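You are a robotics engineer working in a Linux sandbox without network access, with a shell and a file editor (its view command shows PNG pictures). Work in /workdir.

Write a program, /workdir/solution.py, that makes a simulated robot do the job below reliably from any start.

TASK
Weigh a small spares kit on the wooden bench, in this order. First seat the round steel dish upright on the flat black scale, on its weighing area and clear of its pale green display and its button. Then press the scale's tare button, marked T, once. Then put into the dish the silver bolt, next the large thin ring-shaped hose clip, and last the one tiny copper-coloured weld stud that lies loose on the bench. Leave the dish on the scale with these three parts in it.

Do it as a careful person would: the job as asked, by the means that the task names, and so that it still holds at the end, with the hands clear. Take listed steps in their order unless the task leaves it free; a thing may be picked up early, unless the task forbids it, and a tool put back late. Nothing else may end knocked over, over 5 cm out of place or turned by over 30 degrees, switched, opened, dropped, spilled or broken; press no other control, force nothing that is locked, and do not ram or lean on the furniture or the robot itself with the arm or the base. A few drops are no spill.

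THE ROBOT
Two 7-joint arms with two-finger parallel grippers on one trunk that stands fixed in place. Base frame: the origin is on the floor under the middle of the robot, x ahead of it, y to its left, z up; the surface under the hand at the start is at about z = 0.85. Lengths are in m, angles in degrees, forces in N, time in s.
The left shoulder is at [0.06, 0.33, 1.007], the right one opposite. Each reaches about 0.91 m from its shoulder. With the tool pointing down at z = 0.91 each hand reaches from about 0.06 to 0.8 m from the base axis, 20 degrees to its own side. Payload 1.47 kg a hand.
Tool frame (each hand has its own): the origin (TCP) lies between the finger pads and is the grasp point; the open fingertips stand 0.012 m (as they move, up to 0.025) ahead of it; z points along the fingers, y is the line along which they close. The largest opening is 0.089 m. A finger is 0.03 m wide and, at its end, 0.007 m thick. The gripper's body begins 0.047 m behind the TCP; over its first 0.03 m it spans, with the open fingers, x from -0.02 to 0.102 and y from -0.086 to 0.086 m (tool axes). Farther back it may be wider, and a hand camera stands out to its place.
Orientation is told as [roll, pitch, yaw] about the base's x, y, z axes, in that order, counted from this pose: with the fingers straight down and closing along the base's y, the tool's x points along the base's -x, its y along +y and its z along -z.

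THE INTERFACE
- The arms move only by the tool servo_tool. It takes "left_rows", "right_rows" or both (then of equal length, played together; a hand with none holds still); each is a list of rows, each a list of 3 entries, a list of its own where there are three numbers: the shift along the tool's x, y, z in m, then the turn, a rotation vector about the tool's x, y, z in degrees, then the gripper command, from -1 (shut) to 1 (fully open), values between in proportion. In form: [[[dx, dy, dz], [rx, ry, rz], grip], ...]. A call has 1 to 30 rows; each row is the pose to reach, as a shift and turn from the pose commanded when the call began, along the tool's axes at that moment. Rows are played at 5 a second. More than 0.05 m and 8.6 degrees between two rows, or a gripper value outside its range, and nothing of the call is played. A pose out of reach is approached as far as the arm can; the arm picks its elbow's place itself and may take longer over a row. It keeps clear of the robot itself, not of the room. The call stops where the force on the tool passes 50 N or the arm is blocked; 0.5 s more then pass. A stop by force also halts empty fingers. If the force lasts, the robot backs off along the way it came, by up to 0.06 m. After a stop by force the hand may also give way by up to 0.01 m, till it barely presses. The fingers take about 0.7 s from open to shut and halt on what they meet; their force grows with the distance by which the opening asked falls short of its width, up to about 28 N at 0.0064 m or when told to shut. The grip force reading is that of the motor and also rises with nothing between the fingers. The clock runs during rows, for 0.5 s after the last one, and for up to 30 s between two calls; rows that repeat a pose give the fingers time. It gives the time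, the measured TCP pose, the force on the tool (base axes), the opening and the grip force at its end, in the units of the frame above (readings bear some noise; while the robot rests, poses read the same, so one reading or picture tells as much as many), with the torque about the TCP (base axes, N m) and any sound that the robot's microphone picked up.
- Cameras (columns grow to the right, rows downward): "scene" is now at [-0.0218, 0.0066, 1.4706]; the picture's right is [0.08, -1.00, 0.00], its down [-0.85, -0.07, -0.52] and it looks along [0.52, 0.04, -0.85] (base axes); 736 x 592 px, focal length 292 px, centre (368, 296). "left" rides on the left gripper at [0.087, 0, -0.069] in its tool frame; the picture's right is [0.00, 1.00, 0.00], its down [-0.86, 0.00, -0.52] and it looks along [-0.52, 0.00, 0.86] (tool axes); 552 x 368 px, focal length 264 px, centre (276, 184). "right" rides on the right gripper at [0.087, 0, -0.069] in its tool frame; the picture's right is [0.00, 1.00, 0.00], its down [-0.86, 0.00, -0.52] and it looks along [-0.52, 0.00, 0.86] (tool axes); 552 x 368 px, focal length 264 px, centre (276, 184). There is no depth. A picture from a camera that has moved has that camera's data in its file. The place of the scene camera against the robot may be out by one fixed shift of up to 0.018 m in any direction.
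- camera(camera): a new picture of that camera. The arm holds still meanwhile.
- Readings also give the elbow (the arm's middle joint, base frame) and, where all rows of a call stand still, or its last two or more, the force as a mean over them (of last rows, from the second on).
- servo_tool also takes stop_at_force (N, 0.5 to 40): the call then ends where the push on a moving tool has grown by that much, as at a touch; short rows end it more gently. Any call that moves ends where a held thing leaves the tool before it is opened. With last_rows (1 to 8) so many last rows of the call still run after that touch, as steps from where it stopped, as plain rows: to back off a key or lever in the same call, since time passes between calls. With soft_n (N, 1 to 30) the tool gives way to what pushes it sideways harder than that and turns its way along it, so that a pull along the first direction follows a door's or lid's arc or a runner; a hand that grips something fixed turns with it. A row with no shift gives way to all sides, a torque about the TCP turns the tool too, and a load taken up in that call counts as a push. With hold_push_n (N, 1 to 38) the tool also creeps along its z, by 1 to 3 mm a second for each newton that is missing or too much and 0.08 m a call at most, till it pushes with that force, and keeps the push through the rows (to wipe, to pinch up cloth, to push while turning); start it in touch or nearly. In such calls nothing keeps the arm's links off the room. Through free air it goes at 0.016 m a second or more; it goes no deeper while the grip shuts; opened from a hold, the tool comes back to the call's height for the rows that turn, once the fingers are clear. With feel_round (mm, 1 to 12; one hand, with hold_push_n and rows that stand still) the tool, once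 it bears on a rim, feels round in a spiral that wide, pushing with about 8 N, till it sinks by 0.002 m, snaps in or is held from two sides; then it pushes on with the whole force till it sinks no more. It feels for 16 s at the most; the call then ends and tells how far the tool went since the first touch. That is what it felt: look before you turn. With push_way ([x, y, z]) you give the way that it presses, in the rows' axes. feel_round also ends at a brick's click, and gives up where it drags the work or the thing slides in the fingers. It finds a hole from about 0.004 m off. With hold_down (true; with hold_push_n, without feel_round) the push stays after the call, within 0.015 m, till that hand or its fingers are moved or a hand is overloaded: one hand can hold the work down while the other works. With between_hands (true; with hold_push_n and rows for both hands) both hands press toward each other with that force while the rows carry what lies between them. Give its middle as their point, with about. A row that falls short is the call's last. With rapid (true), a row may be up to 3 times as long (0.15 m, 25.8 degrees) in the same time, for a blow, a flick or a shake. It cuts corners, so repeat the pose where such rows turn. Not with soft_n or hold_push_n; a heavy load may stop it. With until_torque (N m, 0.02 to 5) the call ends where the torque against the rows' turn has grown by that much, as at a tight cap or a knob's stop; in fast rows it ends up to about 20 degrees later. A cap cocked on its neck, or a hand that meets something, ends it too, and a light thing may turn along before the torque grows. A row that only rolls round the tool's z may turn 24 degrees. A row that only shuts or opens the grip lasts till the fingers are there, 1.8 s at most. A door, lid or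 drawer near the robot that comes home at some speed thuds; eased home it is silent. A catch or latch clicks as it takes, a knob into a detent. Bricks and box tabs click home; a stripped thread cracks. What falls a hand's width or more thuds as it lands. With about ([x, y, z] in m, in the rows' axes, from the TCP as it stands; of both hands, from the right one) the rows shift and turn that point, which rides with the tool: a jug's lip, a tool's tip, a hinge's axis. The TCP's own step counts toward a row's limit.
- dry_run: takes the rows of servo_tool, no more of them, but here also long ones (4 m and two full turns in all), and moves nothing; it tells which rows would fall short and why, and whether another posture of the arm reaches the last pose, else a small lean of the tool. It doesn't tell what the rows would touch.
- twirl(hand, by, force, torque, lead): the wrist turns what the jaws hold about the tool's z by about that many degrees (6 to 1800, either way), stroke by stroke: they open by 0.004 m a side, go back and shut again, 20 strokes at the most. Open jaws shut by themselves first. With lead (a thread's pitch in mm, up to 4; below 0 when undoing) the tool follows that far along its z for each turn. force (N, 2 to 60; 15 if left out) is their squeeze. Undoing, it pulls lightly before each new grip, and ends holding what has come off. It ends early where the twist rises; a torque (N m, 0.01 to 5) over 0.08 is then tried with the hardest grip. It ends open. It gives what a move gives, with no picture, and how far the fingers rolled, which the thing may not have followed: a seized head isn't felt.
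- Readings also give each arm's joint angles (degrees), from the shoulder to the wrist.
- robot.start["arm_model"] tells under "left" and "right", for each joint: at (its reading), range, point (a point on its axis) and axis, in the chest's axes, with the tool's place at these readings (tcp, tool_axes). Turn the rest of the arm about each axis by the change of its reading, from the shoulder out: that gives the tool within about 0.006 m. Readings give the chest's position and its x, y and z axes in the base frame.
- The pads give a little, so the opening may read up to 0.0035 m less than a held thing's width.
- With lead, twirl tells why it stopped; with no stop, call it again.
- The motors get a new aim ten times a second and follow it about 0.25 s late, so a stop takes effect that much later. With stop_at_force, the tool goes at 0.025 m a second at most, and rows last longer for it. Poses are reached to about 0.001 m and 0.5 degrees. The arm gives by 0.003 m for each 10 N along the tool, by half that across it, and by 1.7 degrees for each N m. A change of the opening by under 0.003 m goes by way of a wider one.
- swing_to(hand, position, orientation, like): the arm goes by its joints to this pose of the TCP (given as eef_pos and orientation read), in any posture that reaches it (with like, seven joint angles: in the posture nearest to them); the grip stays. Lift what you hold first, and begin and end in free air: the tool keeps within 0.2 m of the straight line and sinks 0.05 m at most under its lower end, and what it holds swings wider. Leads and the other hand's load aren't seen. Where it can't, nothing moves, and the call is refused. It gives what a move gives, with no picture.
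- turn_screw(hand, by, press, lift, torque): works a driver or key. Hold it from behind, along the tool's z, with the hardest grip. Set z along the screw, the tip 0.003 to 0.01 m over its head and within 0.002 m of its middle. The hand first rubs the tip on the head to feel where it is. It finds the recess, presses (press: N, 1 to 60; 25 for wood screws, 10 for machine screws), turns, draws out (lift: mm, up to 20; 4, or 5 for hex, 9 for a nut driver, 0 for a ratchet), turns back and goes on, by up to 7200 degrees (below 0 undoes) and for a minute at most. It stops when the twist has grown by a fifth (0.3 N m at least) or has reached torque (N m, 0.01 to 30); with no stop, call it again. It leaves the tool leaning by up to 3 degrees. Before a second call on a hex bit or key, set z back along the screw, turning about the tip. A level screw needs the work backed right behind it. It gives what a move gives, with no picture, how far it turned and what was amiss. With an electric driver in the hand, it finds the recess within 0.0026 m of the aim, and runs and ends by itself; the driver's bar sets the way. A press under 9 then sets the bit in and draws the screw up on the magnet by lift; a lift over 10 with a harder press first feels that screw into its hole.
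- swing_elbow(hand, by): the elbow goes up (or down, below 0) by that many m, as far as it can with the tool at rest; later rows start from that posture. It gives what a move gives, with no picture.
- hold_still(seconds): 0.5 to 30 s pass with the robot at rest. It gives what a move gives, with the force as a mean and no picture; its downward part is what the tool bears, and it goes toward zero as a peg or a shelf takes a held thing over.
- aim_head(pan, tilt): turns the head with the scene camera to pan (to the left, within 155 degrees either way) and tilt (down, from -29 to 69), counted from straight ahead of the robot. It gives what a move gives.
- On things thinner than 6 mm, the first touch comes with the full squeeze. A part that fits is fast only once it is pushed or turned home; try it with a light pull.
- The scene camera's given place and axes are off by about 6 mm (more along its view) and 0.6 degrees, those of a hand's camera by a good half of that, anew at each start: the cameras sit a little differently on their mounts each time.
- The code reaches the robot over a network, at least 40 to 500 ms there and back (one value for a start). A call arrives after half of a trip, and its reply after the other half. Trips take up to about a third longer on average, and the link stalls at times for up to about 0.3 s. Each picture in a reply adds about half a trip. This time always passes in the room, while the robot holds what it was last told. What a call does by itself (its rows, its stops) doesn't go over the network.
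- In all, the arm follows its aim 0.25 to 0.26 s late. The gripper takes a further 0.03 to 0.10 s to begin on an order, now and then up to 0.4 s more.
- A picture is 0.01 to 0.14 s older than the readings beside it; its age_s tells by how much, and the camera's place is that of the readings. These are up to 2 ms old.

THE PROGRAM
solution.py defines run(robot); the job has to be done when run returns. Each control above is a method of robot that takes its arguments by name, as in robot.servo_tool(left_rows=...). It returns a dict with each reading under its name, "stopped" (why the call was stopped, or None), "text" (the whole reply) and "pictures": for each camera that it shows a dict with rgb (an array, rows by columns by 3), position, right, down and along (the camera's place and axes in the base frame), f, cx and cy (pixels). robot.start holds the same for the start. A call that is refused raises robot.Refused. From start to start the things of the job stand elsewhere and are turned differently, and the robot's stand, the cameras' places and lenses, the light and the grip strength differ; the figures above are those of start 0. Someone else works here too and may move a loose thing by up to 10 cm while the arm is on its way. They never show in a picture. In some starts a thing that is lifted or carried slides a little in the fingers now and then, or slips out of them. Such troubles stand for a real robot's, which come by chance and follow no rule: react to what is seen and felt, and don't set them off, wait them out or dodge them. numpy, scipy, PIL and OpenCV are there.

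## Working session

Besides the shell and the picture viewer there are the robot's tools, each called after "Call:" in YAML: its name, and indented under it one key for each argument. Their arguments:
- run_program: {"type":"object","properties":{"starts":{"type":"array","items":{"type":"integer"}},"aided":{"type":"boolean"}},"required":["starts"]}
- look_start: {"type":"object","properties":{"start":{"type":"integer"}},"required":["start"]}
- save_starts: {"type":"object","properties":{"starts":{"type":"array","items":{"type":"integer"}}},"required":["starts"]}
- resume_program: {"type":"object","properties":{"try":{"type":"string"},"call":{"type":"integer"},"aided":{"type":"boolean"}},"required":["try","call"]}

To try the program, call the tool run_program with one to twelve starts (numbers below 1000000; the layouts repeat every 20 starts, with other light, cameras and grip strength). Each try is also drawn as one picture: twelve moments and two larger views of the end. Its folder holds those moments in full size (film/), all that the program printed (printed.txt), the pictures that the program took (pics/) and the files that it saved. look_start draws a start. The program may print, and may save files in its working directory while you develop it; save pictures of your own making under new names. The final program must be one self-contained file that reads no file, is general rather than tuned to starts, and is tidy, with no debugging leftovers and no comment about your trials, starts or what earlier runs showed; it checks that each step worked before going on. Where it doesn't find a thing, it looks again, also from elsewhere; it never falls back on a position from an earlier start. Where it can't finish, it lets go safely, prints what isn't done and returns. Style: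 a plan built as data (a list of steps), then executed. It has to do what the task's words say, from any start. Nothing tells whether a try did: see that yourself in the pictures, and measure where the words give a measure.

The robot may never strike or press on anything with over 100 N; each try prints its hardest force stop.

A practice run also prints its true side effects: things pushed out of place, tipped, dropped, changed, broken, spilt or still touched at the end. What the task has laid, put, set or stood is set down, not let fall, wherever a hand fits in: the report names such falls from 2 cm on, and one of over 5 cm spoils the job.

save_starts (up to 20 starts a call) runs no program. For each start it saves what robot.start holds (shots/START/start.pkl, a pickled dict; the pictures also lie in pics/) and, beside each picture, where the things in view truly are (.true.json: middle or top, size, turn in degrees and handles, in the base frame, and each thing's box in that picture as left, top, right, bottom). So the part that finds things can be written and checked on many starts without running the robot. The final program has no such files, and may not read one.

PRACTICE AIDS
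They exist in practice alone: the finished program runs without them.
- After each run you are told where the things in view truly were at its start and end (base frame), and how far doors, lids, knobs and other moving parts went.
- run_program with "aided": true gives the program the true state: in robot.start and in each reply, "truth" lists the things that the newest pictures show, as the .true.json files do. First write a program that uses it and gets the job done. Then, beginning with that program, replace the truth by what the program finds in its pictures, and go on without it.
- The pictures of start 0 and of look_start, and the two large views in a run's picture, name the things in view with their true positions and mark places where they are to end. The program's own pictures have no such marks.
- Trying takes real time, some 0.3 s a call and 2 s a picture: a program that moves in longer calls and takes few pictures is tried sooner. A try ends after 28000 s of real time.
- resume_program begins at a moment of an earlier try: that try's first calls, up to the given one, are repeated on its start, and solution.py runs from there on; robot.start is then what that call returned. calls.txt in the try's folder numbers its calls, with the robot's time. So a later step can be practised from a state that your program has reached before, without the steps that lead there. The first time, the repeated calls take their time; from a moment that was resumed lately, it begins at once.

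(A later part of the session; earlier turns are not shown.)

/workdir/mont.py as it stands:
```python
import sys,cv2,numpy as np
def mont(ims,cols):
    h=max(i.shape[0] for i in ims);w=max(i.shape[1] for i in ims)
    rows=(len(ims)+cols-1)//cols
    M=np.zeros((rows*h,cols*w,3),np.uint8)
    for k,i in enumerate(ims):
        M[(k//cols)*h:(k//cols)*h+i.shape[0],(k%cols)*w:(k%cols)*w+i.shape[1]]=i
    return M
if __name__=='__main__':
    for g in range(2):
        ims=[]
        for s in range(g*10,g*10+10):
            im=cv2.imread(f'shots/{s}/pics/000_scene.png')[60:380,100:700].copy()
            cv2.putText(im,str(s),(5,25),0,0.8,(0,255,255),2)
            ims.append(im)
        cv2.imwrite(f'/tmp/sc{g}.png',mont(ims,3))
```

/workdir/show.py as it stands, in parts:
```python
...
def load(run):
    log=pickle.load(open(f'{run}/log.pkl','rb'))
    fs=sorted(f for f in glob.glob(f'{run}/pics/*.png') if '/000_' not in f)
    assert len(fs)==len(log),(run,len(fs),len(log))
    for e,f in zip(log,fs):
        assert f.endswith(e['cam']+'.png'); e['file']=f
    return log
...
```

```bash
cd /workdir; cat dev/p4_job.py
```

```text
# ---------------------------------------------------------------- the things

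# A grip: the hand's yaw against the part's, the width held, the hand's yaw in the dish, and a cost.
Grip = namedtuple("Grip", "turn width dish_yaw cost")
# The spot is where a part goes in the dish, from its middle, along the scale's axes.
Thing = namedtuple("Thing", "name shape grips spot", defaults=((), None))

SCALE = Thing("scale", SCALE_SHAPE)
DISH = Thing("dish", DISH_SHAPE)
BOLT = Thing("bolt", BOLT_SHAPE, (Grip(0, 0.010, 90, 0.0), Grip(90, 0.058, 15, 1.5)), (-0.026, 0.0))
CLIP = Thing("hose clip", CLIP_SHAPE, (Grip(0, 0.042, 20, 0.0), Grip(30, 0.042, 20, 0.2), Grip(-30, 0.042, 20, 0.2),
                                       Grip(90, 0.049, 20, 1.0)), (0.017, 0.008))
STUD = Thing("weld stud", STUD_SHAPE, (Grip(0, 0.006, 60, 0.0), Grip(90, 0.013, 60, 0.8)), (0.006, -0.033))

# How much wider than a part the fingers open, how far they stand off its middle along their width, and a cost.
FINGER_PLACINGS = [(0.024, 0.0, 0.0), (0.024, 0.008, 0.3), (0.024, -0.008, 0.3),
                   (0.012, 0.0, 0.4), (0.012, 0.008, 0.7), (0.012, -0.008, 0.7)]

LOOKOUTS = [(0.34, 0.18), (0.34, -0.18), (0.48, -0.36), (0.54, -0.12), (0.54, 0.14), (0.46, 0.34), (0.36, 0.0)]
SCALE_VIEWPOINTS = [(0.03, 0.0), (0.01, 0.03), (0.02, -0.04)]


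def best(sightings):
    return max(sightings, key=lambda sighting: sighting.score, default=None)


class Cell:
    """The robot at the bench, and what it has seen so far."""

    def __init__(self, robot):
        self.hands = [Hand(robot, "left", 1), Hand(robot, "right", -1)]
        self.hand = self.hands[0]
        self.seen = {}
        self.overviews = []
        self.viewpoints = cycle(SCALE_VIEWPOINTS)
        self.search_turns = deque([35, 100, 165])
        self.view = None
        self.grams = self.grams_before = None
        self.dish_offset = np.inf
        self.dropped = None
        self.clicked = False
        self.bumps = []

    @property
    def scale(self):
        return self.seen.get(SCALE)

    def use(self, hand):
        """Make a hand the working one, with the other out of its way."""
        for other in self.hands:
            if other is not hand:
                other.park()
        self.hand = hand
        return hand

    def look_at(self, xy, height=TRANSIT, turn=35):
        """A view of a place from above, by the hand that suits it, from as near as that hand gets."""
        def viewpoint(hand):
            yaw = hand.yaw_at(xy, turn)
            return pose(xy - 0.02 * unit(yaw), height, yaw)

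        with suppress(Setback):
            hand = self.use(min(self.hands, key=lambda h: h.strain(viewpoint(h)) + 0.25 * (h is not self.hand)))
            hand.travel(viewpoint(hand), FULL_OPENING)
        self.view = self.hand.look()
        return self.view

    def find(self, thing, view, near=None, reach=0.32):
        """Sightings of a thing in a view, on the bench or, where it may be there, on the scale."""
        if near is None:
            near = view.camera["position"][:2] + 0.2 * view.camera["along"][:2]
        if thing is SCALE:
            return thing.shape.find(view, near, reach, BENCH)
        if thing is not DISH:
            view = view.without(self.scale)
        found = []
        for base in (BENCH, SCALE_TOP) if thing in (DISH, self.dropped) else (BENCH,):
            for sighting in thing.shape.find(view, near, reach, base):
                on_scale = scale_outline(*self.scale.local(*sighting.xy)) < 0.003
                in_dish = thing is not DISH and distance(sighting.xy, self.seen[DISH].xy) < DISH_RADIUS
                if on_scale == (base == SCALE_TOP) and not in_dish:
                    found.append(sighting)
        return found

    def leads(self, thing):
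        """Places where a thing may be: where it was last, then what the overviews show, then new overviews."""
        if thing in self.seen:
            yield self.seen[thing]
        yield from sorted((s for view in self.overviews[-4:] for s in self.find(thing, view)), key=lambda s: -s.score)
        for xy in LOOKOUTS:
            self.overviews.append(self.look_at(xy, LOOKOUT, self.search_turns[0]))
            yield from sorted(self.find(thing, self.view), key=lambda s: -s.score)

    def close_looks(self, thing, lead):
        """Matches at a lead, each with its view, from one side after another for as long as there is one."""
        for turn in self.search_turns:
            aim = lead.xy
            lead = best(self.find(thing, self.look_at(aim, turn=turn), aim, 0.14))
            if not lead:
                return
            if distance(lead.xy, aim) < 0.03:
                yield lead, self.view

    def locate(self, thing):
        """See a thing from close by. A doubtful match is taken only when no lead gives a sure one."""
        followed, doubtful = [], []
        for lead in self.leads(thing):
            if all(distance(lead.xy, xy) > 0.03 for xy in followed):
                followed.append(lead.xy)
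                for match, view in self.close_looks(thing, lead):
                    if match.score >= thing.shape.sure_score:
                        self.seen[thing] = match
                        return match
                    doubtful.append((match, view))
        self.search_turns.rotate(-1)
        if not doubtful:
            raise Setback(f"the {thing.name} is nowhere to be seen")
        self.seen[thing], self.view = max(doubtful, key=lambda pair: pair[0].score)
        return self.seen[thing]

    def survey(self):
        self.overviews = [self.look_at(xy, LOOKOUT) for xy in LOOKOUTS[:2]]

    def inspect_scale(self):
        """Fix the scale's place, read its display and measure how far the dish is from the pan's middle."""
        for _ in range(3 * len(SCALE_VIEWPOINTS)):
            known = self.scale or self.locate(SCALE)
            view = self.look_at(known.point(next(self.viewpoints)))
            rough = best(self.find(SCALE, view, known.xy, 0.03))
            if not rough:
                self.locate(SCALE)
            scale = rough and fit_display(view, rough)
            grams = scale and read_display(view, scale)
            if grams is not None:
                self.seen[SCALE], self.grams = scale, grams
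                dish = best(DISH_SHAPE.find(view, scale.point(PAN), 0.03, SCALE_TOP))
                self.dish_offset = distance(dish.xy, scale.point(PAN)) if dish else np.inf
                if dish:
                    self.seen[DISH] = dish
                return
        raise Setback("the scale's display cannot be read")

    def choose(self, options):
        """Of (cost, hand, poses, ...) options, the cheapest that its hand can reach and that has not hit anything."""
        def cost(option):
            grasp = option[2][1]
            return option[0] + sum(3.0 for bump in self.bumps
                                   if distance(bump, grasp) < 0.02 and abs(wrap(bump[3] - grasp[3], 180)) < 15)

        for option in sorted(options, key=cost):
            if self.use(option[1]).reaches(*option[2]):
                return option[1:]
        raise Setback("no hand reaches it")

    def descend(self, goal):
        """Lower the empty hand to a pose, giving up at the first touch."""
        if self.hand.feel(goal, force=4.0) and np.linalg.norm((self.hand.pose - goal)[:3]) > 0.004:
            self.bumps.append(goal)
            raise Setback("the hand met something on its way down")

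    def look_again(self, thing, tolerance):
        """A last look from low down: how far the thing is from where it was seen."""
        before = self.seen[thing]
        now = best(self.find(thing, self.hand.look(), before.xy, 0.02))
        if not now or distance(now.xy, before.xy) > tolerance:
            raise Setback(f"the {thing.name} is not where it was seen")
        return now.xy - before.xy


# ---------------------------------------------------------------- the steps

def rim_grasp(hand, centre, base, direction):
    """The pose that pinches the dish's wall in a direction from its middle, with the fingers along the wall."""
    xy = centre + 0.064 * unit(direction)
    return pose(xy, base + 0.022, hand.yaw_along(xy, direction + 90), -DISH_WALL_SLOPE * unit(direction))


def seat_dish(cell, tolerance):
    dish, pan = cell.locate(DISH), cell.scale.point(PAN)
    if dish.base == SCALE_TOP and distance(dish.xy, pan) < tolerance / 2:
        return
    options = []
    for hand, direction in product(cell.hands, range(170, 251, 10)):
        grasp, seat = rim_grasp(hand, dish.xy, dish.base, direction), rim_grasp(hand, pan, SCALE_TOP, direction)
        gap = scale_outline(*cell.scale.local(*(dish.xy + 0.09 * unit(direction))))
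        cost = (hand.strain(grasp, raised(seat, 0.03)) + abs(wrap(direction - 180 - hand.heading(dish.xy))) / 200
                + 2 * (dish.base == BENCH) * ramp(gap, 0.03, 0.01) + 0.1 * (hand is not cell.hand))
        options.append((cost, hand, [at_height(backed(grasp, 0.05), TRANSIT), grasp, seat]))
    hand, (over, grasp, seat) = cell.choose(options)

    hand.travel(over, opening=0.036)
    cell.descend(backed(grasp, 0.05))
    grasp[:2] += cell.look_again(DISH, 0.012)
    hand.move(backed(grasp, 0.04))
    cell.descend(grasp)
    hand.grip(0)
    if not EMPTY_WIDTH < hand.width < 0.012:
        raise Setback("the fingers missed the dish's wall")

    carry = seat[2] + 0.026
    try:
        hand.move(at_height(grasp, carry), step=0.01)
        hand.move(at_height(seat, carry), step=0.02)
        if not hand.feel(raised(seat, -0.01), force=2.5):
            raise Setback("the scale is not under the dish")
    finally:
        cell.seen[DISH] = dish._replace(xy=dish.xy + (hand.pose - grasp)[:2])
    hand.let_go()


def press_tare(cell):
    if cell.clicked:
        return
    button, hand = cell.scale.point(BUTTON), cell.hand
    touch = hand.eased(pose(button, BUTTON_TOP, hand.yaw_at(button, 35)))
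    hand.travel(at_height(touch, TRANSIT), opening=0)
    hand.move(raised(touch, 0.06))
    cell.descend(raised(touch, 0.010))
    stroke = hand.path([raised(touch, -0.008)], 0.002)
    hand.play(stroke + [raised(stroke[-1], 0.01), raised(stroke[-1], 0.03)], stop_at_force=4, last_rows=2)
    cell.clicked = "click" in hand.heard


def crowding(cell, sighting, grasp, opening):
    """The share of the ground under the open fingers that something else takes up."""
    view, shares = cell.view.without(cell.scale), []
    for side in (1, -1):
        middle = grasp[:2] + side * (opening / 2 + 0.007) * unit(grasp[3] + 90)
        sheet = Sheet(view, middle, (FINGER_HALF_WIDTH + 0.004, 0.008), 0.001, sighting.base + 0.005, grasp[3])
        a, b = cell.scale.local(sheet.x, sheet.y)
        barred = scale_outline(a, b) < 0.002 if sighting.base == BENCH else np.hypot(a - BUTTON[0], b - BUTTON[1]) < 0.012
        barred |= np.hypot(sheet.x - cell.seen[DISH].xy[0], sheet.y - cell.seen[DISH].xy[1]) < DISH_RADIUS + 0.004
        shares.append(np.mean(np.where(barred, 3.0, sheet.layer("bare") < 0.4)))
    return sum(shares)


def dish_pose(cell, hand, part, grip):
    """The pose that holds a part just over the dish's rim, above its spot."""
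    xy = cell.scale._replace(xy=cell.seen[DISH].xy).point(part.spot)
    return hand.eased(pose(xy, SCALE_TOP + DISH_HEIGHT + 0.014, cell.scale.yaw + hand.side * grip.dish_yaw),
                      toward=cell.scale.yaw)


def route(cell, hand, grasp, over_dish):
    """Low waypoints from a grasp to the dish, from its side, so that nothing passes over the scale's button."""
    a, b = cell.scale.local(*grasp[:2])
    flank = 0.12 * (np.sign(b) if abs(b) > 0.03 else hand.side)
    if distance(grasp, cell.seen[DISH].xy) < 0.14:
        return [hand.eased(at_height(grasp, over_dish[2])), over_dish]
    corner = [((min(a, -0.05), flank), BENCH + 0.04)] if abs(b) < 0.11 else []
    return [hand.eased(at_height(grasp, BENCH + 0.04)),
            *(hand.eased(pose(cell.scale.point(local), z, over_dish[3]))
              for local, z in corner + [((0.06, flank), over_dish[2])]), over_dish]


def pick_up(cell, part):
    """Take a part between the fingers; gives the way to the dish."""
    sighting = cell.locate(part)
    options = []
    for hand, grip, (margin, slide, cost) in product(cell.hands, part.grips, FINGER_PLACINGS):
        yaw = hand.yaw_along(sighting.xy, sighting.yaw + grip.turn)
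        grasp = hand.eased(pose(sighting.xy + slide * unit(yaw), sighting.base, yaw))
        over_dish, opening = dish_pose(cell, hand, part, grip), grip.width + margin
        cost += (grip.cost + 10 * crowding(cell, sighting, grasp, opening) + hand.strain(grasp)
                 + np.hypot(*over_dish[4:]) / 40 + 0.1 * (hand is not cell.hand))
        poses = [hand.eased(at_height(grasp, TRANSIT)), grasp, *route(cell, hand, grasp, over_dish)]
        options.append((cost, hand, poses, grip, opening))
    hand, (over, grasp, *way), grip, opening = cell.choose(options)

    hand.travel(over, opening)
    cell.descend(raised(grasp, 0.035))
    across = unit(grasp[3] + 90)
    grasp[:2] += across * (across @ cell.look_again(part, 0.016))
    hand.move(raised(grasp, 0.025))
    ground = grasp[2] + fingertip_reach(opening) - NOSE
    hand.feel(at_height(grasp, ground - 0.008))
    if hand.pose[2] > ground + 0.004 + opening * np.sin(np.radians(np.hypot(*grasp[4:]))) / 2:
        cell.bumps.append(grasp)
        raise Setback("a finger came down on something")
    # The fingertips swing forward as they shut.
    hand.move(raised(hand.pose, max(fingertip_reach(grip.width) - fingertip_reach(opening), 0) + 0.0006))
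    hand.grip(0)
    if not grip.width / 2 < hand.width < grip.width + 0.012:
        raise Setback(f"the fingers did not close on the {part.name}")
    return way


def add_part(cell, part):
    if not dish_is_seated(cell, SEAT_LIMIT):
        return seat_dish(cell, SEAT_AIM)
    way = pick_up(cell, part)
    hand = cell.hand
    cell.dropped = part
    try:
        hand.move(way[0], step=0.012)
        hand.move(*way[1:], step=0.025)
        floor = at_height(way[-1], SCALE_TOP + DISH_FLOOR)
        if not hand.feel(raised(floor, -0.008), force=2.5) or hand.pose[2] > floor[2] + 0.022:
            hand.move(*way[::-1], step=0.025)
            raise Setback("the dish's floor is not where it was seen")
    finally:
        cell.seen[part] = cell.seen[part]._replace(xy=hand.pose[:2])
    hand.move(raised(hand.pose, 0.001))
    hand.let_go()
    cell.dropped = None


def dish_is_seated(cell, tolerance):
    return cell.dish_offset < tolerance


def is_tared(cell):
    return cell.grams == 0


def part_is_in_dish(cell, part):
    """The reading has gone up, and not from a dropped part that lies on the scale beside the dish."""
    beside = cell.dropped is part and any(sighting.base == SCALE_TOP and sighting.score >= part.shape.sure_score
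                                          for sighting in cell.find(part, cell.view))
    return cell.grams > cell.grams_before and not beside


# ---------------------------------------------------------------- the plan

Step = namedtuple("Step", "words act is_done arguments")

SEAT_AIM, SEAT_LIMIT = 0.008, 0.012
TRIES = 8

PLAN = [
    Step("seat the dish on the scale", seat_dish, dish_is_seated, [SEAT_AIM]),
    Step("press the tare button", press_tare, is_tared, []),
    Step("put the bolt into the dish", add_part, part_is_in_dish, [BOLT]),
    Step("put the hose clip into the dish", add_part, part_is_in_dish, [CLIP]),
    Step("put the weld stud into the dish", add_part, part_is_in_dish, [STUD]),
    Step("leave the dish on the scale", seat_dish, dish_is_seated, [SEAT_LIMIT]),
]


def carry_out(cell, step):
    """Try a step until a look at the scale shows that it is done."""
    cell.grams_before = cell.grams
    for _ in range(TRIES):
        if step.is_done(cell, *step.arguments):
            return
        try:
            step.act(cell, *step.arguments)
        except Setback as setback:
            print(f"{step.words}: {setback}")
            with suppress(Setback):
                cell.hand.withdraw()
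        cell.inspect_scale()
    if not step.is_done(cell, *step.arguments):
        raise Setback(f"{TRIES} tries did not do it")


def run(robot):
    cell, to_do = Cell(robot), list(PLAN)
    try:
        cell.survey()
        cell.inspect_scale()
        while to_do:
            carry_out(cell, to_do[0])
            print(f"Done: {to_do.pop(0).words}; the scale reads {cell.grams} g")
    except Setback as setback:
        print(f"Stopped, as {setback}. Not done: {'; '.join(step.words for step in to_do)}")
    for hand in cell.hands:
        with suppress(Setback):
            hand.withdraw()
            hand.park()
```

```bash
cd /workdir; cat dev/p2_vision.py
```

```text
# ---------------------------------------------------------------- pictures

HAND_CAMERA = {"position": np.array([0.087, 0.0, -0.069]), "right": np.array([0.0, 1.0, 0.0]),
               "down": np.array([-0.856, 0.0, -0.517]), "along": np.array([-0.517, 0.0, 0.856])}


def project(camera, points):
    """Column, row and depth of points in a camera's picture."""
    offsets = points - camera["position"]
    depth = offsets @ camera["along"]
    zoom = camera["f"] / np.maximum(depth, 1e-3)
    return (camera["cx"] - 0.5 + zoom * (offsets @ camera["right"]),
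            camera["cy"] - 0.5 + zoom * (offsets @ camera["down"]), depth)


class View:
    """A hand camera's picture, with maps of how each pixel's colour differs from the bench's wood."""

    def __init__(self, picture, opening):
        self.camera = picture
        self.rgb = np.asarray(picture["rgb"], np.float32)
        self.seen = self.past_fingers(opening)
        logs = np.log(cv2.GaussianBlur(self.rgb, (0, 0), 0.6) + 8)
        red_green, green_blue = logs[..., 0] - logs[..., 1], logs[..., 1] - logs[..., 2]
        warmth = red_green + green_blue
        wood = self.wood_pixels(warmth)
        grey = 1 - warmth / max(np.median(warmth[wood]), 0.2)
        red = red_green - green_blue * np.median(red_green[wood]) / max(np.median(green_blue[wood]), 0.1)
        light = logs[..., 1] - np.percentile(logs[..., 1][wood], 75)
        self.maps = {"grey": grey, "red": red, "light": light}

    def past_fingers(self, opening):
        seen = np.ones(self.rgb.shape[:2], np.uint8)
        outline = [(-0.002, 0.002), (0.010, 0.002), (-0.002, -0.06), (0.04, -0.065)]
        for side in (1, -1):
            corners = np.array([(x, side * (opening / 2 + y), fingertip_reach(opening) + z)
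                                for x in (-0.018, 0.018) for y, z in outline])
            columns, rows, _ = project({**self.camera, **HAND_CAMERA}, corners)
            cv2.fillConvexPoly(seen, cv2.convexHull(np.c_[columns, rows].astype(np.int32)), 0)
        return seen

    def wood_pixels(self, warmth):
        """Rows and columns of a sample of the warm-coloured pixels that show the middle of the bench."""
        sheet = Sheet(self, (0.6, 0.0), (0.22, 0.45), 0.004, BENCH)
        rows, columns = (np.round(index[sheet.seen]).astype(int) for index in (sheet.rows, sheet.columns))
        warm = warmth[rows, columns] > 0.22
        if warm.sum() < 100:
            return np.nonzero(warmth >= np.percentile(warmth, 80))
        return rows[warm], columns[warm]

    def points(self, height):
        """For each pixel, the x and y at which its ray meets a level plane."""
        camera = self.camera
        rows, columns = np.indices(self.seen.shape) + 0.5
        rays = (camera["f"] * camera["along"] + (columns - camera["cx"])[..., None] * camera["right"]
                + (rows - camera["cy"])[..., None] * camera["down"])
        lengths = (height - camera["position"][2]) / np.minimum(rays[..., 2], -1e-3)
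        return (camera["position"][k] + lengths * rays[..., k] for k in (0, 1))

    def without(self, scale):
        """This view with the scale's black counting as bare bench, so that a part on or by it stands out."""
        black = np.any([scale_outline(*scale.local(*self.points(z))) < 0.004 for z in (BENCH, SCALE_TOP)], 0)
        if not black.any():
            return self
        lighter = ramp(self.maps["light"] - np.percentile(self.maps["light"][black], 20), 0.4, 0.9)
        other = copy(self)
        other.maps = {**self.maps, "grey": self.maps["grey"] * np.where(black, lighter, 1)}
        return other


class Sheet:
    """A view laid flat on a level plane. Rows run along the direction yaw, columns to the left of it."""

    def __init__(self, view, centre, half, cell, height, yaw=0.0):
        self.view, self.cell = view, cell
        a, b = np.meshgrid(*(np.arange(-round(h / cell), round(h / cell) + 1) * cell for h in half), indexing="ij")
        cos, sin = unit(yaw)
        self.x, self.y = centre[0] + cos * a - sin * b, centre[1] + sin * a + cos * b
        columns, rows, depth = project(view.camera, np.dstack([self.x, self.y, np.full(a.shape, height)]))
        self.columns, self.rows = columns.astype(np.float32), rows.astype(np.float32)
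        self.seen = (cv2.remap(view.seen, self.columns, self.rows, cv2.INTER_NEAREST) > 0) & (depth > 0.02)

    def sample(self, image):
        return cv2.remap(image.astype(np.float32), self.columns, self.rows, cv2.INTER_LINEAR,
                         borderMode=cv2.BORDER_REPLICATE)

    def raw(self, name):
        return self.sample(self.view.maps[name])

    def blur(self, image, sigma):
        return cv2.GaussianBlur(image, (0, 0), sigma / self.cell)

    def disc(self, radius):
        return cv2.getStructuringElement(cv2.MORPH_ELLIPSE, (2 * round(radius / self.cell) + 1,) * 2)

    def spread(self, patch, weights=None):
        """Middle, direction, length and width of a patch, taken as a rectangle."""
        points = np.c_[self.x[patch], self.y[patch]]
        variances, directions = np.linalg.eigh(np.cov(points.T, aweights=weights))
        width, length = np.sqrt(12 * np.abs(variances))
        return np.average(points, 0, weights), bearing(directions[:, 1]), length, width

    def layer(self, name):
        """Evidence from 0 to 1 for one kind of surface; 0.5 where the view shows nothing."""
        if name == "edge":
            return self.edges() * self.seen[..., None]
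        evidence = {"steel": lambda: ramp(self.raw("grey"), 0.3, 0.65),
                    "bare": lambda: ramp(self.raw("grey"), 0.65, 0.3) * ramp(self.raw("red"), 0.16, 0.08),
                    "plain": lambda: ramp(self.raw("grey"), 0.55, 0.35) * ramp(self.raw("grey"), -0.7, -0.45),
                    "bright": lambda: ramp(self.raw("light"), -0.6, -0.2),
                    "dark": lambda: ramp(self.raw("light"), -0.2, -0.6)}[name]()
        return np.where(self.seen, evidence, 0.5).astype(np.float32)

    def edges(self):
        """Edge strength from 0 to 1, as a vector at twice the angle of the edge's normal."""
        along = across = power = 0
        for name, gain in (("light", 1.0), ("grey", 2.0)):
            da, db = np.gradient(gain * self.raw(name), self.cell / 0.001)
            along, across, power = along + da * da - db * db, across + 2 * da * db, power + da * da + db * db
        along, across, power = (self.blur(image, 0.0008) for image in (along, across, power))
        return np.dstack([along, across]) / (power + 0.06 ** 2)[..., None]


# ---------------------------------------------------------------- shapes

# A stencil lists, for points (a, b) in a thing's own frame, which layer is expected where.
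# The band is how far to either side of an outline the evidence is gathered.

def between(values, low, high):
    return (values > low) & (values <= high)


def scale_stencil(a, b, band):
    front, display = np.where(a < 0.05, scale_outline(a, b), np.inf), box(a, b, DISPLAY_HALF)
    return [("steel", between(front, -band, 0)), ("bare", between(front, 0, band)),
            ("bright", between(display, -0.005, 0)), ("dark", between(display, 0, min(band, 0.01)))]


def dish_stencil(a, b, band):
    rim = np.hypot(a, b) - DISH_RADIUS
    return [("steel", rim < 0), ("steel", between(rim, -band, 0)), ("edge", np.abs(rim) < 0.001)]


def clip_stencil(a, b, band):
    ring = np.hypot(a, b) - CLIP_RADIUS
    housing = box(a, b, (0.0035, 0.009), (0.025, 0))
    return [("edge", (np.abs(ring) < 0.001) & (a < 0.017)), ("steel", housing < 0), ("bare", ring < -0.008),
            ("bare", between(ring, 0.004, 0.004 + band) & (housing > 0.008))]


class Shape(namedtuple("Shape", "stencil radius height cell yaw_step band least_score sure_score")):
    """A thing that is found by matching its stencil at the height of its top."""

    def match(self, view, base, centre, half, cell, yaws, band):
        """For each place in a window: its x and y, the best score there and the yaw that gave it."""
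        margin = int(np.ceil(self.radius / cell))
        sheet = Sheet(view, centre, [(round(h / cell) + margin) * cell for h in half], cell, base + self.height)
        x, y = np.mgrid[-margin:margin + 1, -margin:margin + 1] * cell
        normals = np.dstack([np.cos(2 * np.arctan2(y, x)), np.sin(2 * np.arctan2(y, x))])
        layers, scores = {}, []
        for yaw in yaws:
            cos, sin = unit(yaw)
            terms = []
            for name, mask in self.stencil(cos * x + sin * y, cos * y - sin * x, band):
                if name not in layers:
                    layers[name] = sheet.layer(name).astype(np.float32)
                weights = (normals * mask[..., None] if name == "edge" else mask) / mask.sum()
                terms.append(cv2.matchTemplate(layers[name], weights.astype(np.float32), cv2.TM_CCORR))
            scores.append((np.mean(terms, 0) + np.min(terms, 0)) / 2)
        inner = np.s_[margin:-margin, margin:-margin]
        return sheet.x[inner], sheet.y[inner], np.max(scores, 0) * sheet.seen[inner], yaws[np.argmax(scores, 0)]

    def find(self, view, near, reach, base):
        """Sightings on a plane, best first: a coarse search, then a fine fit at each peak."""
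        x, y, scores, yaws = self.match(view, base, *window(near, reach), self.cell,
                                        np.arange(0, 360, self.yaw_step), self.band)
        turns = np.linspace(-0.75, 0.75, 13) * self.yaw_step if self.yaw_step < 360 else np.zeros(1)
        found = []
        for peak in peaks(x, y, scores, self.least_score):
            fine_x, fine_y, fit, fine_yaws = self.match(view, base, (x[peak], y[peak]), (2.5 * self.cell,) * 2,
                                                        min(self.cell / 2, 0.001), yaws[peak] + turns, 0.004)
            best = np.unravel_index(fit.argmax(), fit.shape)
            found.append(Sighting(np.array([fine_x[best], fine_y[best]]), fine_yaws[best], scores[peak], base))
        return found


class SteelBar(namedtuple("SteelBar", "length width height least_score sure_score")):
    """A thing that is found as a slim steel patch of about its length and width, on bare ground."""

    def find(self, view, near, reach, base):
        centre, half = window(near, reach)
        sheet = Sheet(view, centre, half + 1.5 * self.length, 0.001, base + self.height)
        steel, bare = sheet.layer("steel"), sheet.layer("bare")
        solid = cv2.morphologyEx((bare < 0.5).astype(np.uint8), cv2.MORPH_CLOSE, sheet.disc(0.001))
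        bulky = cv2.morphologyEx(solid | ~sheet.seen, cv2.MORPH_OPEN, sheet.disc(0.016))
        slim = cv2.morphologyEx(solid & ~cv2.dilate(bulky, sheet.disc(0.002)), cv2.MORPH_OPEN, sheet.disc(0.001))
        _, labels, boxes, _ = cv2.connectedComponentsWithStats(slim)
        found = []
        for label in np.nonzero(between(boxes[:, 4] * sheet.cell ** 2 / (self.length * self.width), 0.3, 2.0))[0]:
            patch = labels == label
            xy, yaw, length, width = sheet.spread(patch)
            around = (cv2.dilate(patch.astype(np.uint8), sheet.disc(0.007)) > 0) & ~patch
            misfit = np.hypot(np.log(length / self.length) / 0.35, np.log(width / self.width) / 0.9)
            score = (np.exp(-misfit ** 2) * ramp(steel[patch].mean(), 0.3, 0.7) * ramp(bare[around].mean(), 0.5, 0.9)
                     * (1.0 if sheet.seen[around].all() else 0.55))
            if score >= self.least_score and np.all(np.abs(xy - centre) <= half):
                # A head draws the patch's middle its way; the place to hold lies as far to the other side.
                ends = np.percentile((np.c_[sheet.x[patch], sheet.y[patch]] - xy) @ unit(yaw), [1, 99])
                found.append(Sighting(xy + 2 * ends.mean() * unit(yaw), yaw, score, base))
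        return found


class CopperSpeck(namedtuple("CopperSpeck", "height least_score sure_score")):
    """A thing that is found as a small blob, redder than the bare ground all round it but not as red as paint."""

    def find(self, view, near, reach, base):
        centre, half = window(near, reach)
        sheet = Sheet(view, centre, half + 0.02, 0.0008, base + self.height)
        red = sheet.raw("red")
        around = between(np.hypot(*np.mgrid[-22:23, -22:23]) * sheet.cell, 0.010, 0.017).astype(np.float32)
        core = sheet.blur(red, 0.0015)
        contrast = core - cv2.dilate(core * sheet.seen, around.astype(np.uint8))
        plain = cv2.filter2D(sheet.layer("plain"), -1, around / around.sum())
        paint = ramp(cv2.dilate(core, sheet.disc(0.006)), 0.38, 0.55)
        scores = np.tanh(contrast / 0.06) * ramp(plain, 0.4, 1.0) * (1 - paint) * sheet.seen
        found = []
        for peak in peaks(sheet.x, sheet.y, scores, self.least_score):
            close = np.hypot(sheet.x - sheet.x[peak], sheet.y - sheet.y[peak]) < 0.012
            xy, yaw, _, _ = sheet.spread(close, np.maximum(red[close] - core[peak] + 0.65 * contrast[peak], 1e-9))
            found.append(Sighting(xy, yaw, scores[peak], base))
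        return found


def window(near, reach):
    """Centre and half size of the part of the work area to search."""
    low, high = np.clip([np.subtract(near, reach), np.add(near, reach)], *WORK_AREA)
    return (low + high) / 2, (high - low) / 2


def peaks(x, y, scores, least, apart=0.03, most=4):
    """Indices of the highest scores that lie well apart."""
    scores, found = scores.copy(), []
    while len(found) < most and scores.max() >= least:
        found.append(np.unravel_index(scores.argmax(), scores.shape))
        scores[np.hypot(x - x[found[-1]], y - y[found[-1]]) < apart] = -1
    return found


SCALE_SHAPE = Shape(scale_stencil, 0.112, SCALE_TOP - BENCH, 0.004, 8, 0.016, 0.62, 0.74)
DISH_SHAPE = Shape(dish_stencil, 0.076, DISH_HEIGHT, 0.0015, 360, 0.010, 0.56, 0.62)
BOLT_SHAPE = SteelBar(0.060, 0.011, 0.009, 0.3, 0.75)
CLIP_SHAPE = Shape(clip_stencil, 0.034, 0.011, 0.0012, 20, 0.006, 0.62, 0.74)
STUD_SHAPE = CopperSpeck(0.003, 0.48, 0.7)


# ---------------------------------------------------------------- the display

# The display's font: the digits, the minus sign and the unit with the space before it.
FONT = ["..###.. ..+##.. .+###+. .+###+. ...+##. .#####+ ..###+. ####### .+###+. .+###.. .... ............",
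        ".##+##. +####.. +##+##+ +##+##+ ...###. +##++++ .##+##+ +++++## +##+##+ +##+##. .... ............",
        "+#+.+#+ +#+##.. +#...## ++...## ..####. +#+.... +#+.... ....+#+ ##...## ##..+#+ .... ......++..+.",
        "##...## ...##.. ....+## .....#+ .+#+##. +####+. ##..... ...+#+. +#+.+#+ ##...## .... ....+######.",
        "##...## ...##.. ....##+ ..+###. .#+.##. +##+##+ #####+. ...##.. .+###+. ###+### .... ....##...##.",
        "##...## ...##.. ...##+. ..+###. +#..##. .....## ###+### ..+#+.. +##+##+ .+##### ++++ ....##...##.",
        "##...## ...##.. .+##... .....## ##++##+ .....## ##...## ..##+.. ##...## .....## #### ....##...##.",
        "+#+.+#+ ...##.. .##.... ++...## ####### ++...## +#+..## ..##... ##...## ....+#+ .... ....##...##.",
        ".##+##. .++##++ ###++++ +##++## ....##. ###+##+ .##+##+ .+##... ###+### +##+##. .... ....+#+.+##.",
        "..###.. +###### ####### .+####. ....##. .+###+. ..###+. .+##... .+###+. .+###.. .... .....###+##.",
        "....... ....... ....... ....... ....... ....... ....... ....... ....... ....... .... .........##.",
        "....... ....... ....... ....... ....... ....... ....... ....... ....... ....... .... ....+##.+#+.",
        "....... ....... ....... ....... ....... ....... ....... ....... ....... ....... .... .....+###+.."]
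GLYPHS = {name: np.array([[".+#".index(dot) for dot in "." + row] for row in rows], np.float32)
          for name, rows in zip("0123456789-g", zip(*map(str.split, FONT)))}
FONT_DOT, WIDEST_TEXT = 0.0015, 0.0518
READINGS = range(-400, 500)


def fit_display(view, scale):
    """The scale placed exactly by its display's outline, or None if that is hidden or glared over."""
    sheet = Sheet(view, scale.xy, DISPLAY_HALF + 0.009, 0.0003, SCALE_TOP, scale.yaw)
    green = sheet.sample(view.rgb[..., 1])
    lit = (green > np.percentile(green, [20, 85]) @ [0.72, 0.28]) & sheet.seen
    lit = cv2.morphologyEx(lit.astype(np.uint8), cv2.MORPH_OPEN, np.ones((3, 3), np.uint8))
    outlines, _ = cv2.findContours(lit, cv2.RETR_EXTERNAL, cv2.CHAIN_APPROX_NONE)
    if not outlines:
        return None
    inside = cv2.fillConvexPoly(np.zeros_like(lit), cv2.convexHull(max(outlines, key=cv2.contourArea)), 1) > 0
    xy, yaw, length, width = sheet.spread(inside)
    if np.abs([width, length] - 2 * DISPLAY_HALF).max() > 0.0026:
        return None
    return scale._replace(xy=xy, yaw=wrap(scale.yaw + wrap(yaw + 90 - scale.yaw, 180)))


def lettering(grams, cell, width):
    """A reading as the display would show it, in the middle of a strip."""
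    dots = np.hstack([GLYPHS[name] for name in f"{grams}g"])
    zoom = min(FONT_DOT, WIDEST_TEXT / dots.shape[1]) / cell
    text = cv2.resize(dots, None, fx=zoom, fy=zoom)
    before = (width - text.shape[1]) // 2
    return np.pad(text, [(0, 0), (before, width - text.shape[1] - before)])


def read_display(view, scale):
    """The grams shown, or None if no one reading looks clearly the most like the display."""
    sheet = Sheet(view, scale.xy, DISPLAY_HALF - 0.0012, 0.0005, SCALE_TOP, scale.yaw + 180)
    green = sheet.sample(view.rgb[..., 1]) + 1
    ink = np.pad(1 - green / cv2.morphologyEx(green, cv2.MORPH_CLOSE, np.ones((15, 15), np.uint8)), 3)
    likeness = [cv2.matchTemplate(ink, lettering(grams, sheet.cell, green.shape[1]), cv2.TM_CCOEFF_NORMED).max()
                for grams in READINGS]
    second, first = np.sort(likeness)[-2:]
    return READINGS[np.argmax(likeness)] if first > max(0.8, second + 0.008) else None
```

```bash
cd /workdir; cat solution.py | head -80; ls runs/012_start23 runs/012_start23/pics | head -60; cat runs/012_start23/printed.txt | head -60; cat dev/spy.py; cat show.py; cat last.py; cat lg.sh
```

```text
"""Weigh a spares kit: seat the dish on the scale, tare, then add the bolt, the hose clip and the weld stud.

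Lengths are in m and angles in degrees, in the robot's base frame. Things are found in the hand
cameras' pictures, by laying a picture flat on the plane of the thing and matching its shape there.
"""
from collections import deque, namedtuple
from contextlib import suppress
from copy import copy
from itertools import cycle, product

import cv2
import numpy as np
from scipy.spatial.transform import Rotation

BENCH = 0.85
WORK_AREA = np.array([[0.24, -0.56], [0.84, 0.50]])

# The scale's own frame has its origin in the middle of the display and x toward the weighing area.
SCALE_TOP = BENCH + 0.018
BUTTON_TOP = SCALE_TOP + 0.003
PAN, BUTTON = np.array([0.104, 0.0]), np.array([0.0, -0.055])
DISPLAY_HALF = np.array([0.0125, 0.0305])

DISH_RADIUS, DISH_HEIGHT, DISH_FLOOR = 0.0735, 0.042, 0.014
DISH_WALL_SLOPE = 21.0
CLIP_RADIUS = 0.0205

FULL_OPENING = 0.089
FINGER_HALF_WIDTH = 0.015


# ---------------------------------------------------------------- geometry

def unit(angle):
    return np.array([np.cos(np.radians(angle)), np.sin(np.radians(angle))])


def bearing(vector):
    return np.degrees(np.arctan2(vector[1], vector[0]))


def wrap(angle, period=360.0):
    return (angle + period / 2) % period - period / 2


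def distance(a, b):
    return float(np.hypot(a[0] - b[0], a[1] - b[1]))


def ramp(values, low, high):
    return np.clip((values - low) / (high - low), 0, 1)


def box(a, b, half, centre=(0.0, 0.0), corner=0.0):
    """Signed distance of the points (a, b) from a rounded rectangle, negative inside."""
    da, db = np.abs(a - centre[0]) - half[0] + corner, np.abs(b - centre[1]) - half[1] + corner
    return np.hypot(np.maximum(da, 0), np.maximum(db, 0)) + np.minimum(np.maximum(da, db), 0) - corner


def scale_outline(a, b):
    """Signed distance from the scale's outline, in the scale's frame."""
    return box(a, b, (0.110, 0.084), (0.086, 0.0), corner=0.020)


def fingertip_reach(opening):
    """How far the fingertips stand ahead of the TCP."""
    return float(np.interp(opening, [0.0, 0.02, 0.04, 0.06, 0.075, FULL_OPENING],
                           [0.0243, 0.0254, 0.0242, 0.0211, 0.0172, 0.0122]))


class Sighting(namedtuple("Sighting", "xy yaw score base")):
    """Where a thing was seen, how it is turned, how well it matched and the height it stands on."""

    def point(self, local):
        return self.xy + local[0] * unit(self.yaw) + local[1] * unit(self.yaw + 90)

    def local(self, x, y):
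        dx, dy = x - self.xy[0], y - self.xy[1]
        cos, sin = unit(self.yaw)
        return cos * dx + sin * dy, cos * dy - sin * dx
runs/012_start23:
P.pkl
calls.txt
film
film.png
pics
printed.txt
solution.py

runs/012_start23/pics:
000_left.json
000_left.png
000_right.json
000_right.png
000_scene.json
000_scene.png
002_scene.json
002_scene.png
004_right.json
004_right.png
006_scene.json
006_scene.png


# ======== development harness (not part of the final program)
import pickle, sys, contextlib, traceback, time
class Spy:
    def __init__(s,robot):
        s.r=robot; s.start=robot.start; s.Refused=robot.Refused; s.T={}; s.last=dict(robot.start); s.n=0; s.log=[]
        s.note(robot.start)
    def note(s,rep):
        for t in rep.get('truth') or []:
            o=s.T.get(t['name']); s.T[t['name']]=t
            if o and 'centre' in t and t['name'] not in('tub lid','tub','parts dish','parts scale pan','parts scale tare button') and np.linalg.norm(np.subtract(o['centre'],t['centre']))>0.004:
                print('     truth',s.n,t['name'],o['centre'],'->',t['centre'],t.get('yaw'),t.get('tilt'))
    def where(s):
        f=sys._getframe(2); names=[]; thing=''
        while f:
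            if f.f_code.co_name not in('run','_run','call','<module>','carry_out','play','look'): names.append(f.f_code.co_name)
            for k in('thing','part'):
                if not thing and hasattr(f.f_locals.get(k),'name'): thing=f.f_locals[k].name
            if f.f_code.co_name=='run': break
            f=f.f_back
        return '<'.join(names[:3])+(':'+thing if thing else '')
    def __getattr__(s,k):
        def call(**kw):
            w=s.where(); s.n+=1; rep=getattr(s.r,k)(**kw); s.note(rep)
            if k=='camera':
                c=kw['camera']; pic={a:b for a,b in rep['pictures'][c].items() if a!='rgb'}
                s.log.append(dict(n=s.n,tag=w,cam=c,pic=pic,truth=rep.get('truth'),known=dict(s.T),width=s.last.get(c+'_grip_width')))
                print(s.n,'pic',len(s.log)-1,c,w)
            elif k=='dry_run':
                if 'every row' not in rep['text']: print(s.n,'DRY',rep['text'][:220])
            else:
                s.last.update(rep); h='left' if 'left_rows' in kw else 'right'
                extra=[l[:140] for l in rep['text'].split('\n') if not l.startswith(('t:','left_','right_','chest','head','left joints','right joints','taken'))]
                print(s.n,rep['t'],h,w,rep[h+'_eef_pos'],[round(a) for a in rep[h+'_orientation']],'w',rep[h+'_grip_width'],'gf',rep[h+'_grip_force'],'F',rep[h+'_wrist_force'],[round(j) for j in rep[h+'_joint angles']],*extra)
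            return rep
        return call
_run=run
_find=Cell.find
def _spy_find(self,thing,view,near=None,reach=0.32):
    f=_find(self,thing,view,near,reach)
    print('     find',thing.name,reach,[(s.xy.round(3).tolist(),round(float(s.yaw)),round(float(s.score),2),s.base) for s in f]); return f
Cell.find=_spy_find
_insp=Cell.inspect_scale
def _spy_insp(self):
    _insp(self); print('     SCALE',self.scale.xy.round(4),round(self.scale.yaw,1),self.grams,'g offset',round(self.dish_offset,4),round(float(self.seen[DISH].score),2) if DISH in self.seen else None)
Cell.inspect_scale=_spy_insp
def run(robot):
    try:
        with open('out.txt','w') as f, contextlib.redirect_stdout(f):
            spy=Spy(robot)
            try: _run(spy)
            except Exception: traceback.print_exc(file=f); raise
    finally:
        pickle.dump(spy.log,open('log.pkl','wb'))
        L=open('out.txt').read().split('\n')
        print(' | '.join(l.split(': ',1)[0][-22:]+':'+l.split(': ',1)[-1][:50] for l in L if l[:1].isalpha() and not l.startswith('Done')),[l[6:] for l in L if l.startswith('Done')][-1:],len(spy.log))
import sys,pickle,cv2,numpy as np,glob
from mont import mont
def load(run):
    log=pickle.load(open(f'{run}/log.pkl','rb'))
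    fs=sorted(f for f in glob.glob(f'{run}/pics/*.png') if '/000_' not in f)
    assert len(fs)==len(log),(run,len(fs),len(log))
    for e,f in zip(log,fs):
        assert f.endswith(e['cam']+'.png'); e['file']=f
    return log
if __name__=='__main__':
    run=sys.argv[1]; a,b=int(sys.argv[2]),int(sys.argv[3]); cols=int(sys.argv[4]) if len(sys.argv)>4 else 3
    ims=[]
    for e in load(run)[a:b]:
        im=cv2.imread(e['file'])
        if e['cam']=='scene': im=im[60:428,92:644].copy()
        cv2.putText(im,f"{e['n']} {e['cam']} {e['tag']}",(5,20),0,0.6,(0,255,255),2); ims.append(im)
    cv2.imwrite('/tmp/h.png',mont(ims,cols))
import sys,glob,cv2
from mont import mont
ims=[]
for r in sorted(glob.glob(f'runs/{sys.argv[1]}_*'),key=lambda r:int(r.split('start')[1])):
    f=sorted(glob.glob(r+'/pics/*.png'))[-1]; im=cv2.imread(f)[60:340,126:426].copy(); im=cv2.resize(cv2.rotate(im,cv2.ROTATE_180),None,fx=1.25,fy=1.25)
    cv2.putText(im,r.split('_')[1],(5,20),0,0.6,(0,255,255),2); ims.append(im)
cv2.imwrite('/tmp/h.png',mont(ims,4))
#!/bin/bash
# lg.sh run from to : compact log between call numbers
awk -v a=$2 -v b=$3 '{ if ($1 ~ /^[0-9]+$/) n=$1; if (n>=a && n<=b) print }' /workdir/runs/$1/out.txt | sed 's/<_spy_insp//; s/stopped in row/STOP/; s/the push on the tool has changed by as much as was asked/touch/; s/; the commanded pose is now the measured one//' | cut -c1-${4:-230}
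```

```bash
cd /workdir; ls shots/23/pics shots/63/pics; python3 - <<'E'
import pickle,glob,os,numpy as np
np.set_printoptions(precision=3,suppress=True)
rows=[]
for d in sorted(glob.glob('shots/*/start.pkl'),key=lambda s:int(s.split('/')[1])):
    s=pickle.load(open(d,'rb')); n=int(d.split('/')[1])
    l=np.array(s['left_eef_pos']); r=np.array(s['right_eef_pos'])
    if abs(l[1])>0.4 or abs(r[1])>0.4 or s['right_joint angles'][6]>0 or s['left_joint angles'][6]>0:
        print(n,n%20,l,s['left_orientation'],s['left_joint angles'][6],'|',r,s['right_orientation'],s['right_joint angles'][6])
E
```

```text
shots/23/pics:
000_left.json
000_left.png
000_left.true.json
000_right.json
000_right.png
000_right.true.json
000_scene.json
000_scene.png
000_scene.true.json

shots/63/pics:
000_left.json
000_left.png
000_left.true.json
000_right.json
000_right.png
000_right.true.json
000_scene.json
000_scene.png
000_scene.true.json
1 1 [0.369 0.585 1.074] [0.0, 0.0, 0.0] 140.9 | [ 0.34  -0.194  1.162] [0.0, 0.0, 0.0] -137.6
5 5 [0.409 0.526 1.069] [0.0, 0.0, 0.0] 143.4 | [ 0.308 -0.242  1.169] [0.0, 0.0, 0.0] -137.6
9 9 [0.343 0.613 1.122] [0.0, 0.0, 0.0] 137.2 | [ 0.363 -0.146  1.109] [0.0, 0.0, 0.0] -140.1
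19 19 [0.354 0.602 1.123] [0.0, 0.0, 0.0] 138.8 | [ 0.372 -0.123  1.078] [0.0, 0.0, 0.0] -139.5
23 3 [0.464 0.651 1.115] [0.0, 0.0, 0.0] 140.5 | [ 0.407 -0.22   1.1  ] [0.0, 0.0, 0.0] -139.6
26 6 [0.45  0.668 1.101] [0.0, 0.0, 0.0] 137.2 | [ 0.346 -0.183  1.174] [0.0, 0.0, 0.0] -138.5
45 5 [0.387 0.062 1.173] [0.0, 0.0, 0.0] -141.5 | [ 0.474 -0.41   1.07 ] [0.0, 0.0, 0.0] 160.1
63 3 [0.464 0.651 1.094] [0.0, 0.0, 0.0] 139.0 | [ 0.361 -0.152  1.154] [0.0, 0.0, 0.0] -139.8
65 5 [0.388 0.055 1.085] [0.0, 0.0, 0.0] -139.5 | [ 0.399 -0.362  1.069] [0.0, 0.0, 0.0] 152.7
67 7 [0.344 0.612 1.088] [0.0, 0.0, 0.0] 136.8 | [ 0.375 -0.112  1.098] [0.0, 0.0, 0.0] -140.6
69 9 [0.343 0.613 1.127] [0.0, 0.0, 0.0] 136.8 | [ 0.427 -0.179  1.07 ] [0.0, 0.0, 0.0] -139.7
76 16 [0.369 0.584 1.108] [0.0, 0.0, 0.0] 140.8 | [ 0.428 -0.175  1.079] [0.0, 0.0, 0.0] -144.4
93 13 [0.317 0.041 1.177] [0.0, 0.0, 0.0] -133.9 | [ 0.385 -0.375  1.169] [0.0, 0.0, 0.0] 150.4
123 3 [0.464 0.651 1.13 ] [0.0, 0.0, 0.0] 139.9 | [ 0.405 -0.224  1.081] [0.0, 0.0, 0.0] -139.1
143 3 [0.464 0.651 1.118] [0.0, 0.0, 0.0] 140.5 | [ 0.357 -0.16   1.152] [0.0, 0.0, 0.0] -136.6
146 6 [0.282 0.522 1.071] [0.0, 0.0, 0.0] 137.6 | [ 0.343 -0.189  1.159] [0.0, 0.0, 0.0] -137.8
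```

```bash
cd /workdir; tail -60 solution.py; cat runs/012_start23/printed.txt | cut -c1-300; ls runs/012_start23/pics; python3 - <<'E'
import cv2,numpy as np
from mont import mont
ims=[cv2.imread(f'/workdir/shots/{s}/pics/000_scene.png') for s in (23,26)]
ims=[cv2.resize(i[:400,:450],None,fx=1.7,fy=1.7) for i in ims]
cv2.imwrite('/tmp/h.png',mont(ims,2))
E
```

```text
            raise Setback("it slipped out of the fingers")
        return reading["stopped"]

    def move(self, *goals, step=0.035):
        poses = self.path(goals, step)
        for first in range(0, len(poses), 20):
            chunk = poses[first:first + 20]
            stopped = self.play(chunk)
            miss = self.pose - chunk[-1]
            if stopped or np.linalg.norm(miss[:3]) > 0.01 or np.linalg.norm(miss[3:]) > 3:
                raise Setback(stopped or "the arm fell short of a pose")

    def feel(self, goal, force=3.0):
        """Go gently toward a pose, and tell whether something was touched on the way."""
        step = max(0.003, np.linalg.norm((goal - self.pose)[:3]) / 29)
        return bool(self.play(self.path([goal], step), stop_at_force=force))

    def grip(self, opening):
        self.opening, self.holding = opening, False
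        self.play([self.pose])
        self.holding = opening == 0 and self.width >= EMPTY_WIDTH

    def travel(self, goal, opening):
        """Go to a pose at or over the transit height, rising to that height first."""
        rise = [self.eased(at_height(self.pose, TRANSIT))] if self.pose[2] < TRANSIT - 0.01 else []
        self.opening = opening
        self.move(*rise, self.eased(goal))

    def let_go(self):
        """Open a little and draw the fingers straight out."""
        if self.holding:
            self.grip(self.width + (0.020 if self.width < 0.0045 else 0.010))
        self.move(backed(self.pose, 0.05), step=0.02)

    def withdraw(self):
        """Set down whatever is held, right where it is, and get clear."""
        if self.holding:
            self.feel(at_height(self.pose, BENCH - 0.005))
        if self.pose[2] < TRANSIT - 0.05:
            self.let_go()

    def park(self):
        place = (0.40, 0.45 * self.side)
        if distance(self.pose, place) > 0.02:
            self.travel(pose(place, LOOKOUT, self.yaw_at(place, 45)), FULL_OPENING)

    def look(self):
        return View(self.robot.camera(camera=self.name)["pictures"][self.name], self.width)

import pickle
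def run(robot):
    P=[]
    robot.aim_head(pan=55,tilt=25); P.append(robot.camera(camera='scene')['pictures']['scene'])
    h=Hand(robot,'right',-1)
    for xy,z,yaw,lean in (((0.55,0.0),1.2,70,(0,50)),):
        try: h.move(pose(xy,z,yaw-70,(0,50)))
        except Setback as e: print(e)
        P.append(robot.camera(camera='right')['pictures']['right'])
    robot.aim_head(pan=100,tilt=25); P.append(robot.camera(camera='scene')['pictures']['scene'])
    pickle.dump(P,open('P.pkl','wb'))
000_left.json
000_left.png
000_right.json
000_right.png
000_scene.json
000_scene.png
002_scene.json
002_scene.png
004_right.json
004_right.png
006_scene.json
006_scene.png
```

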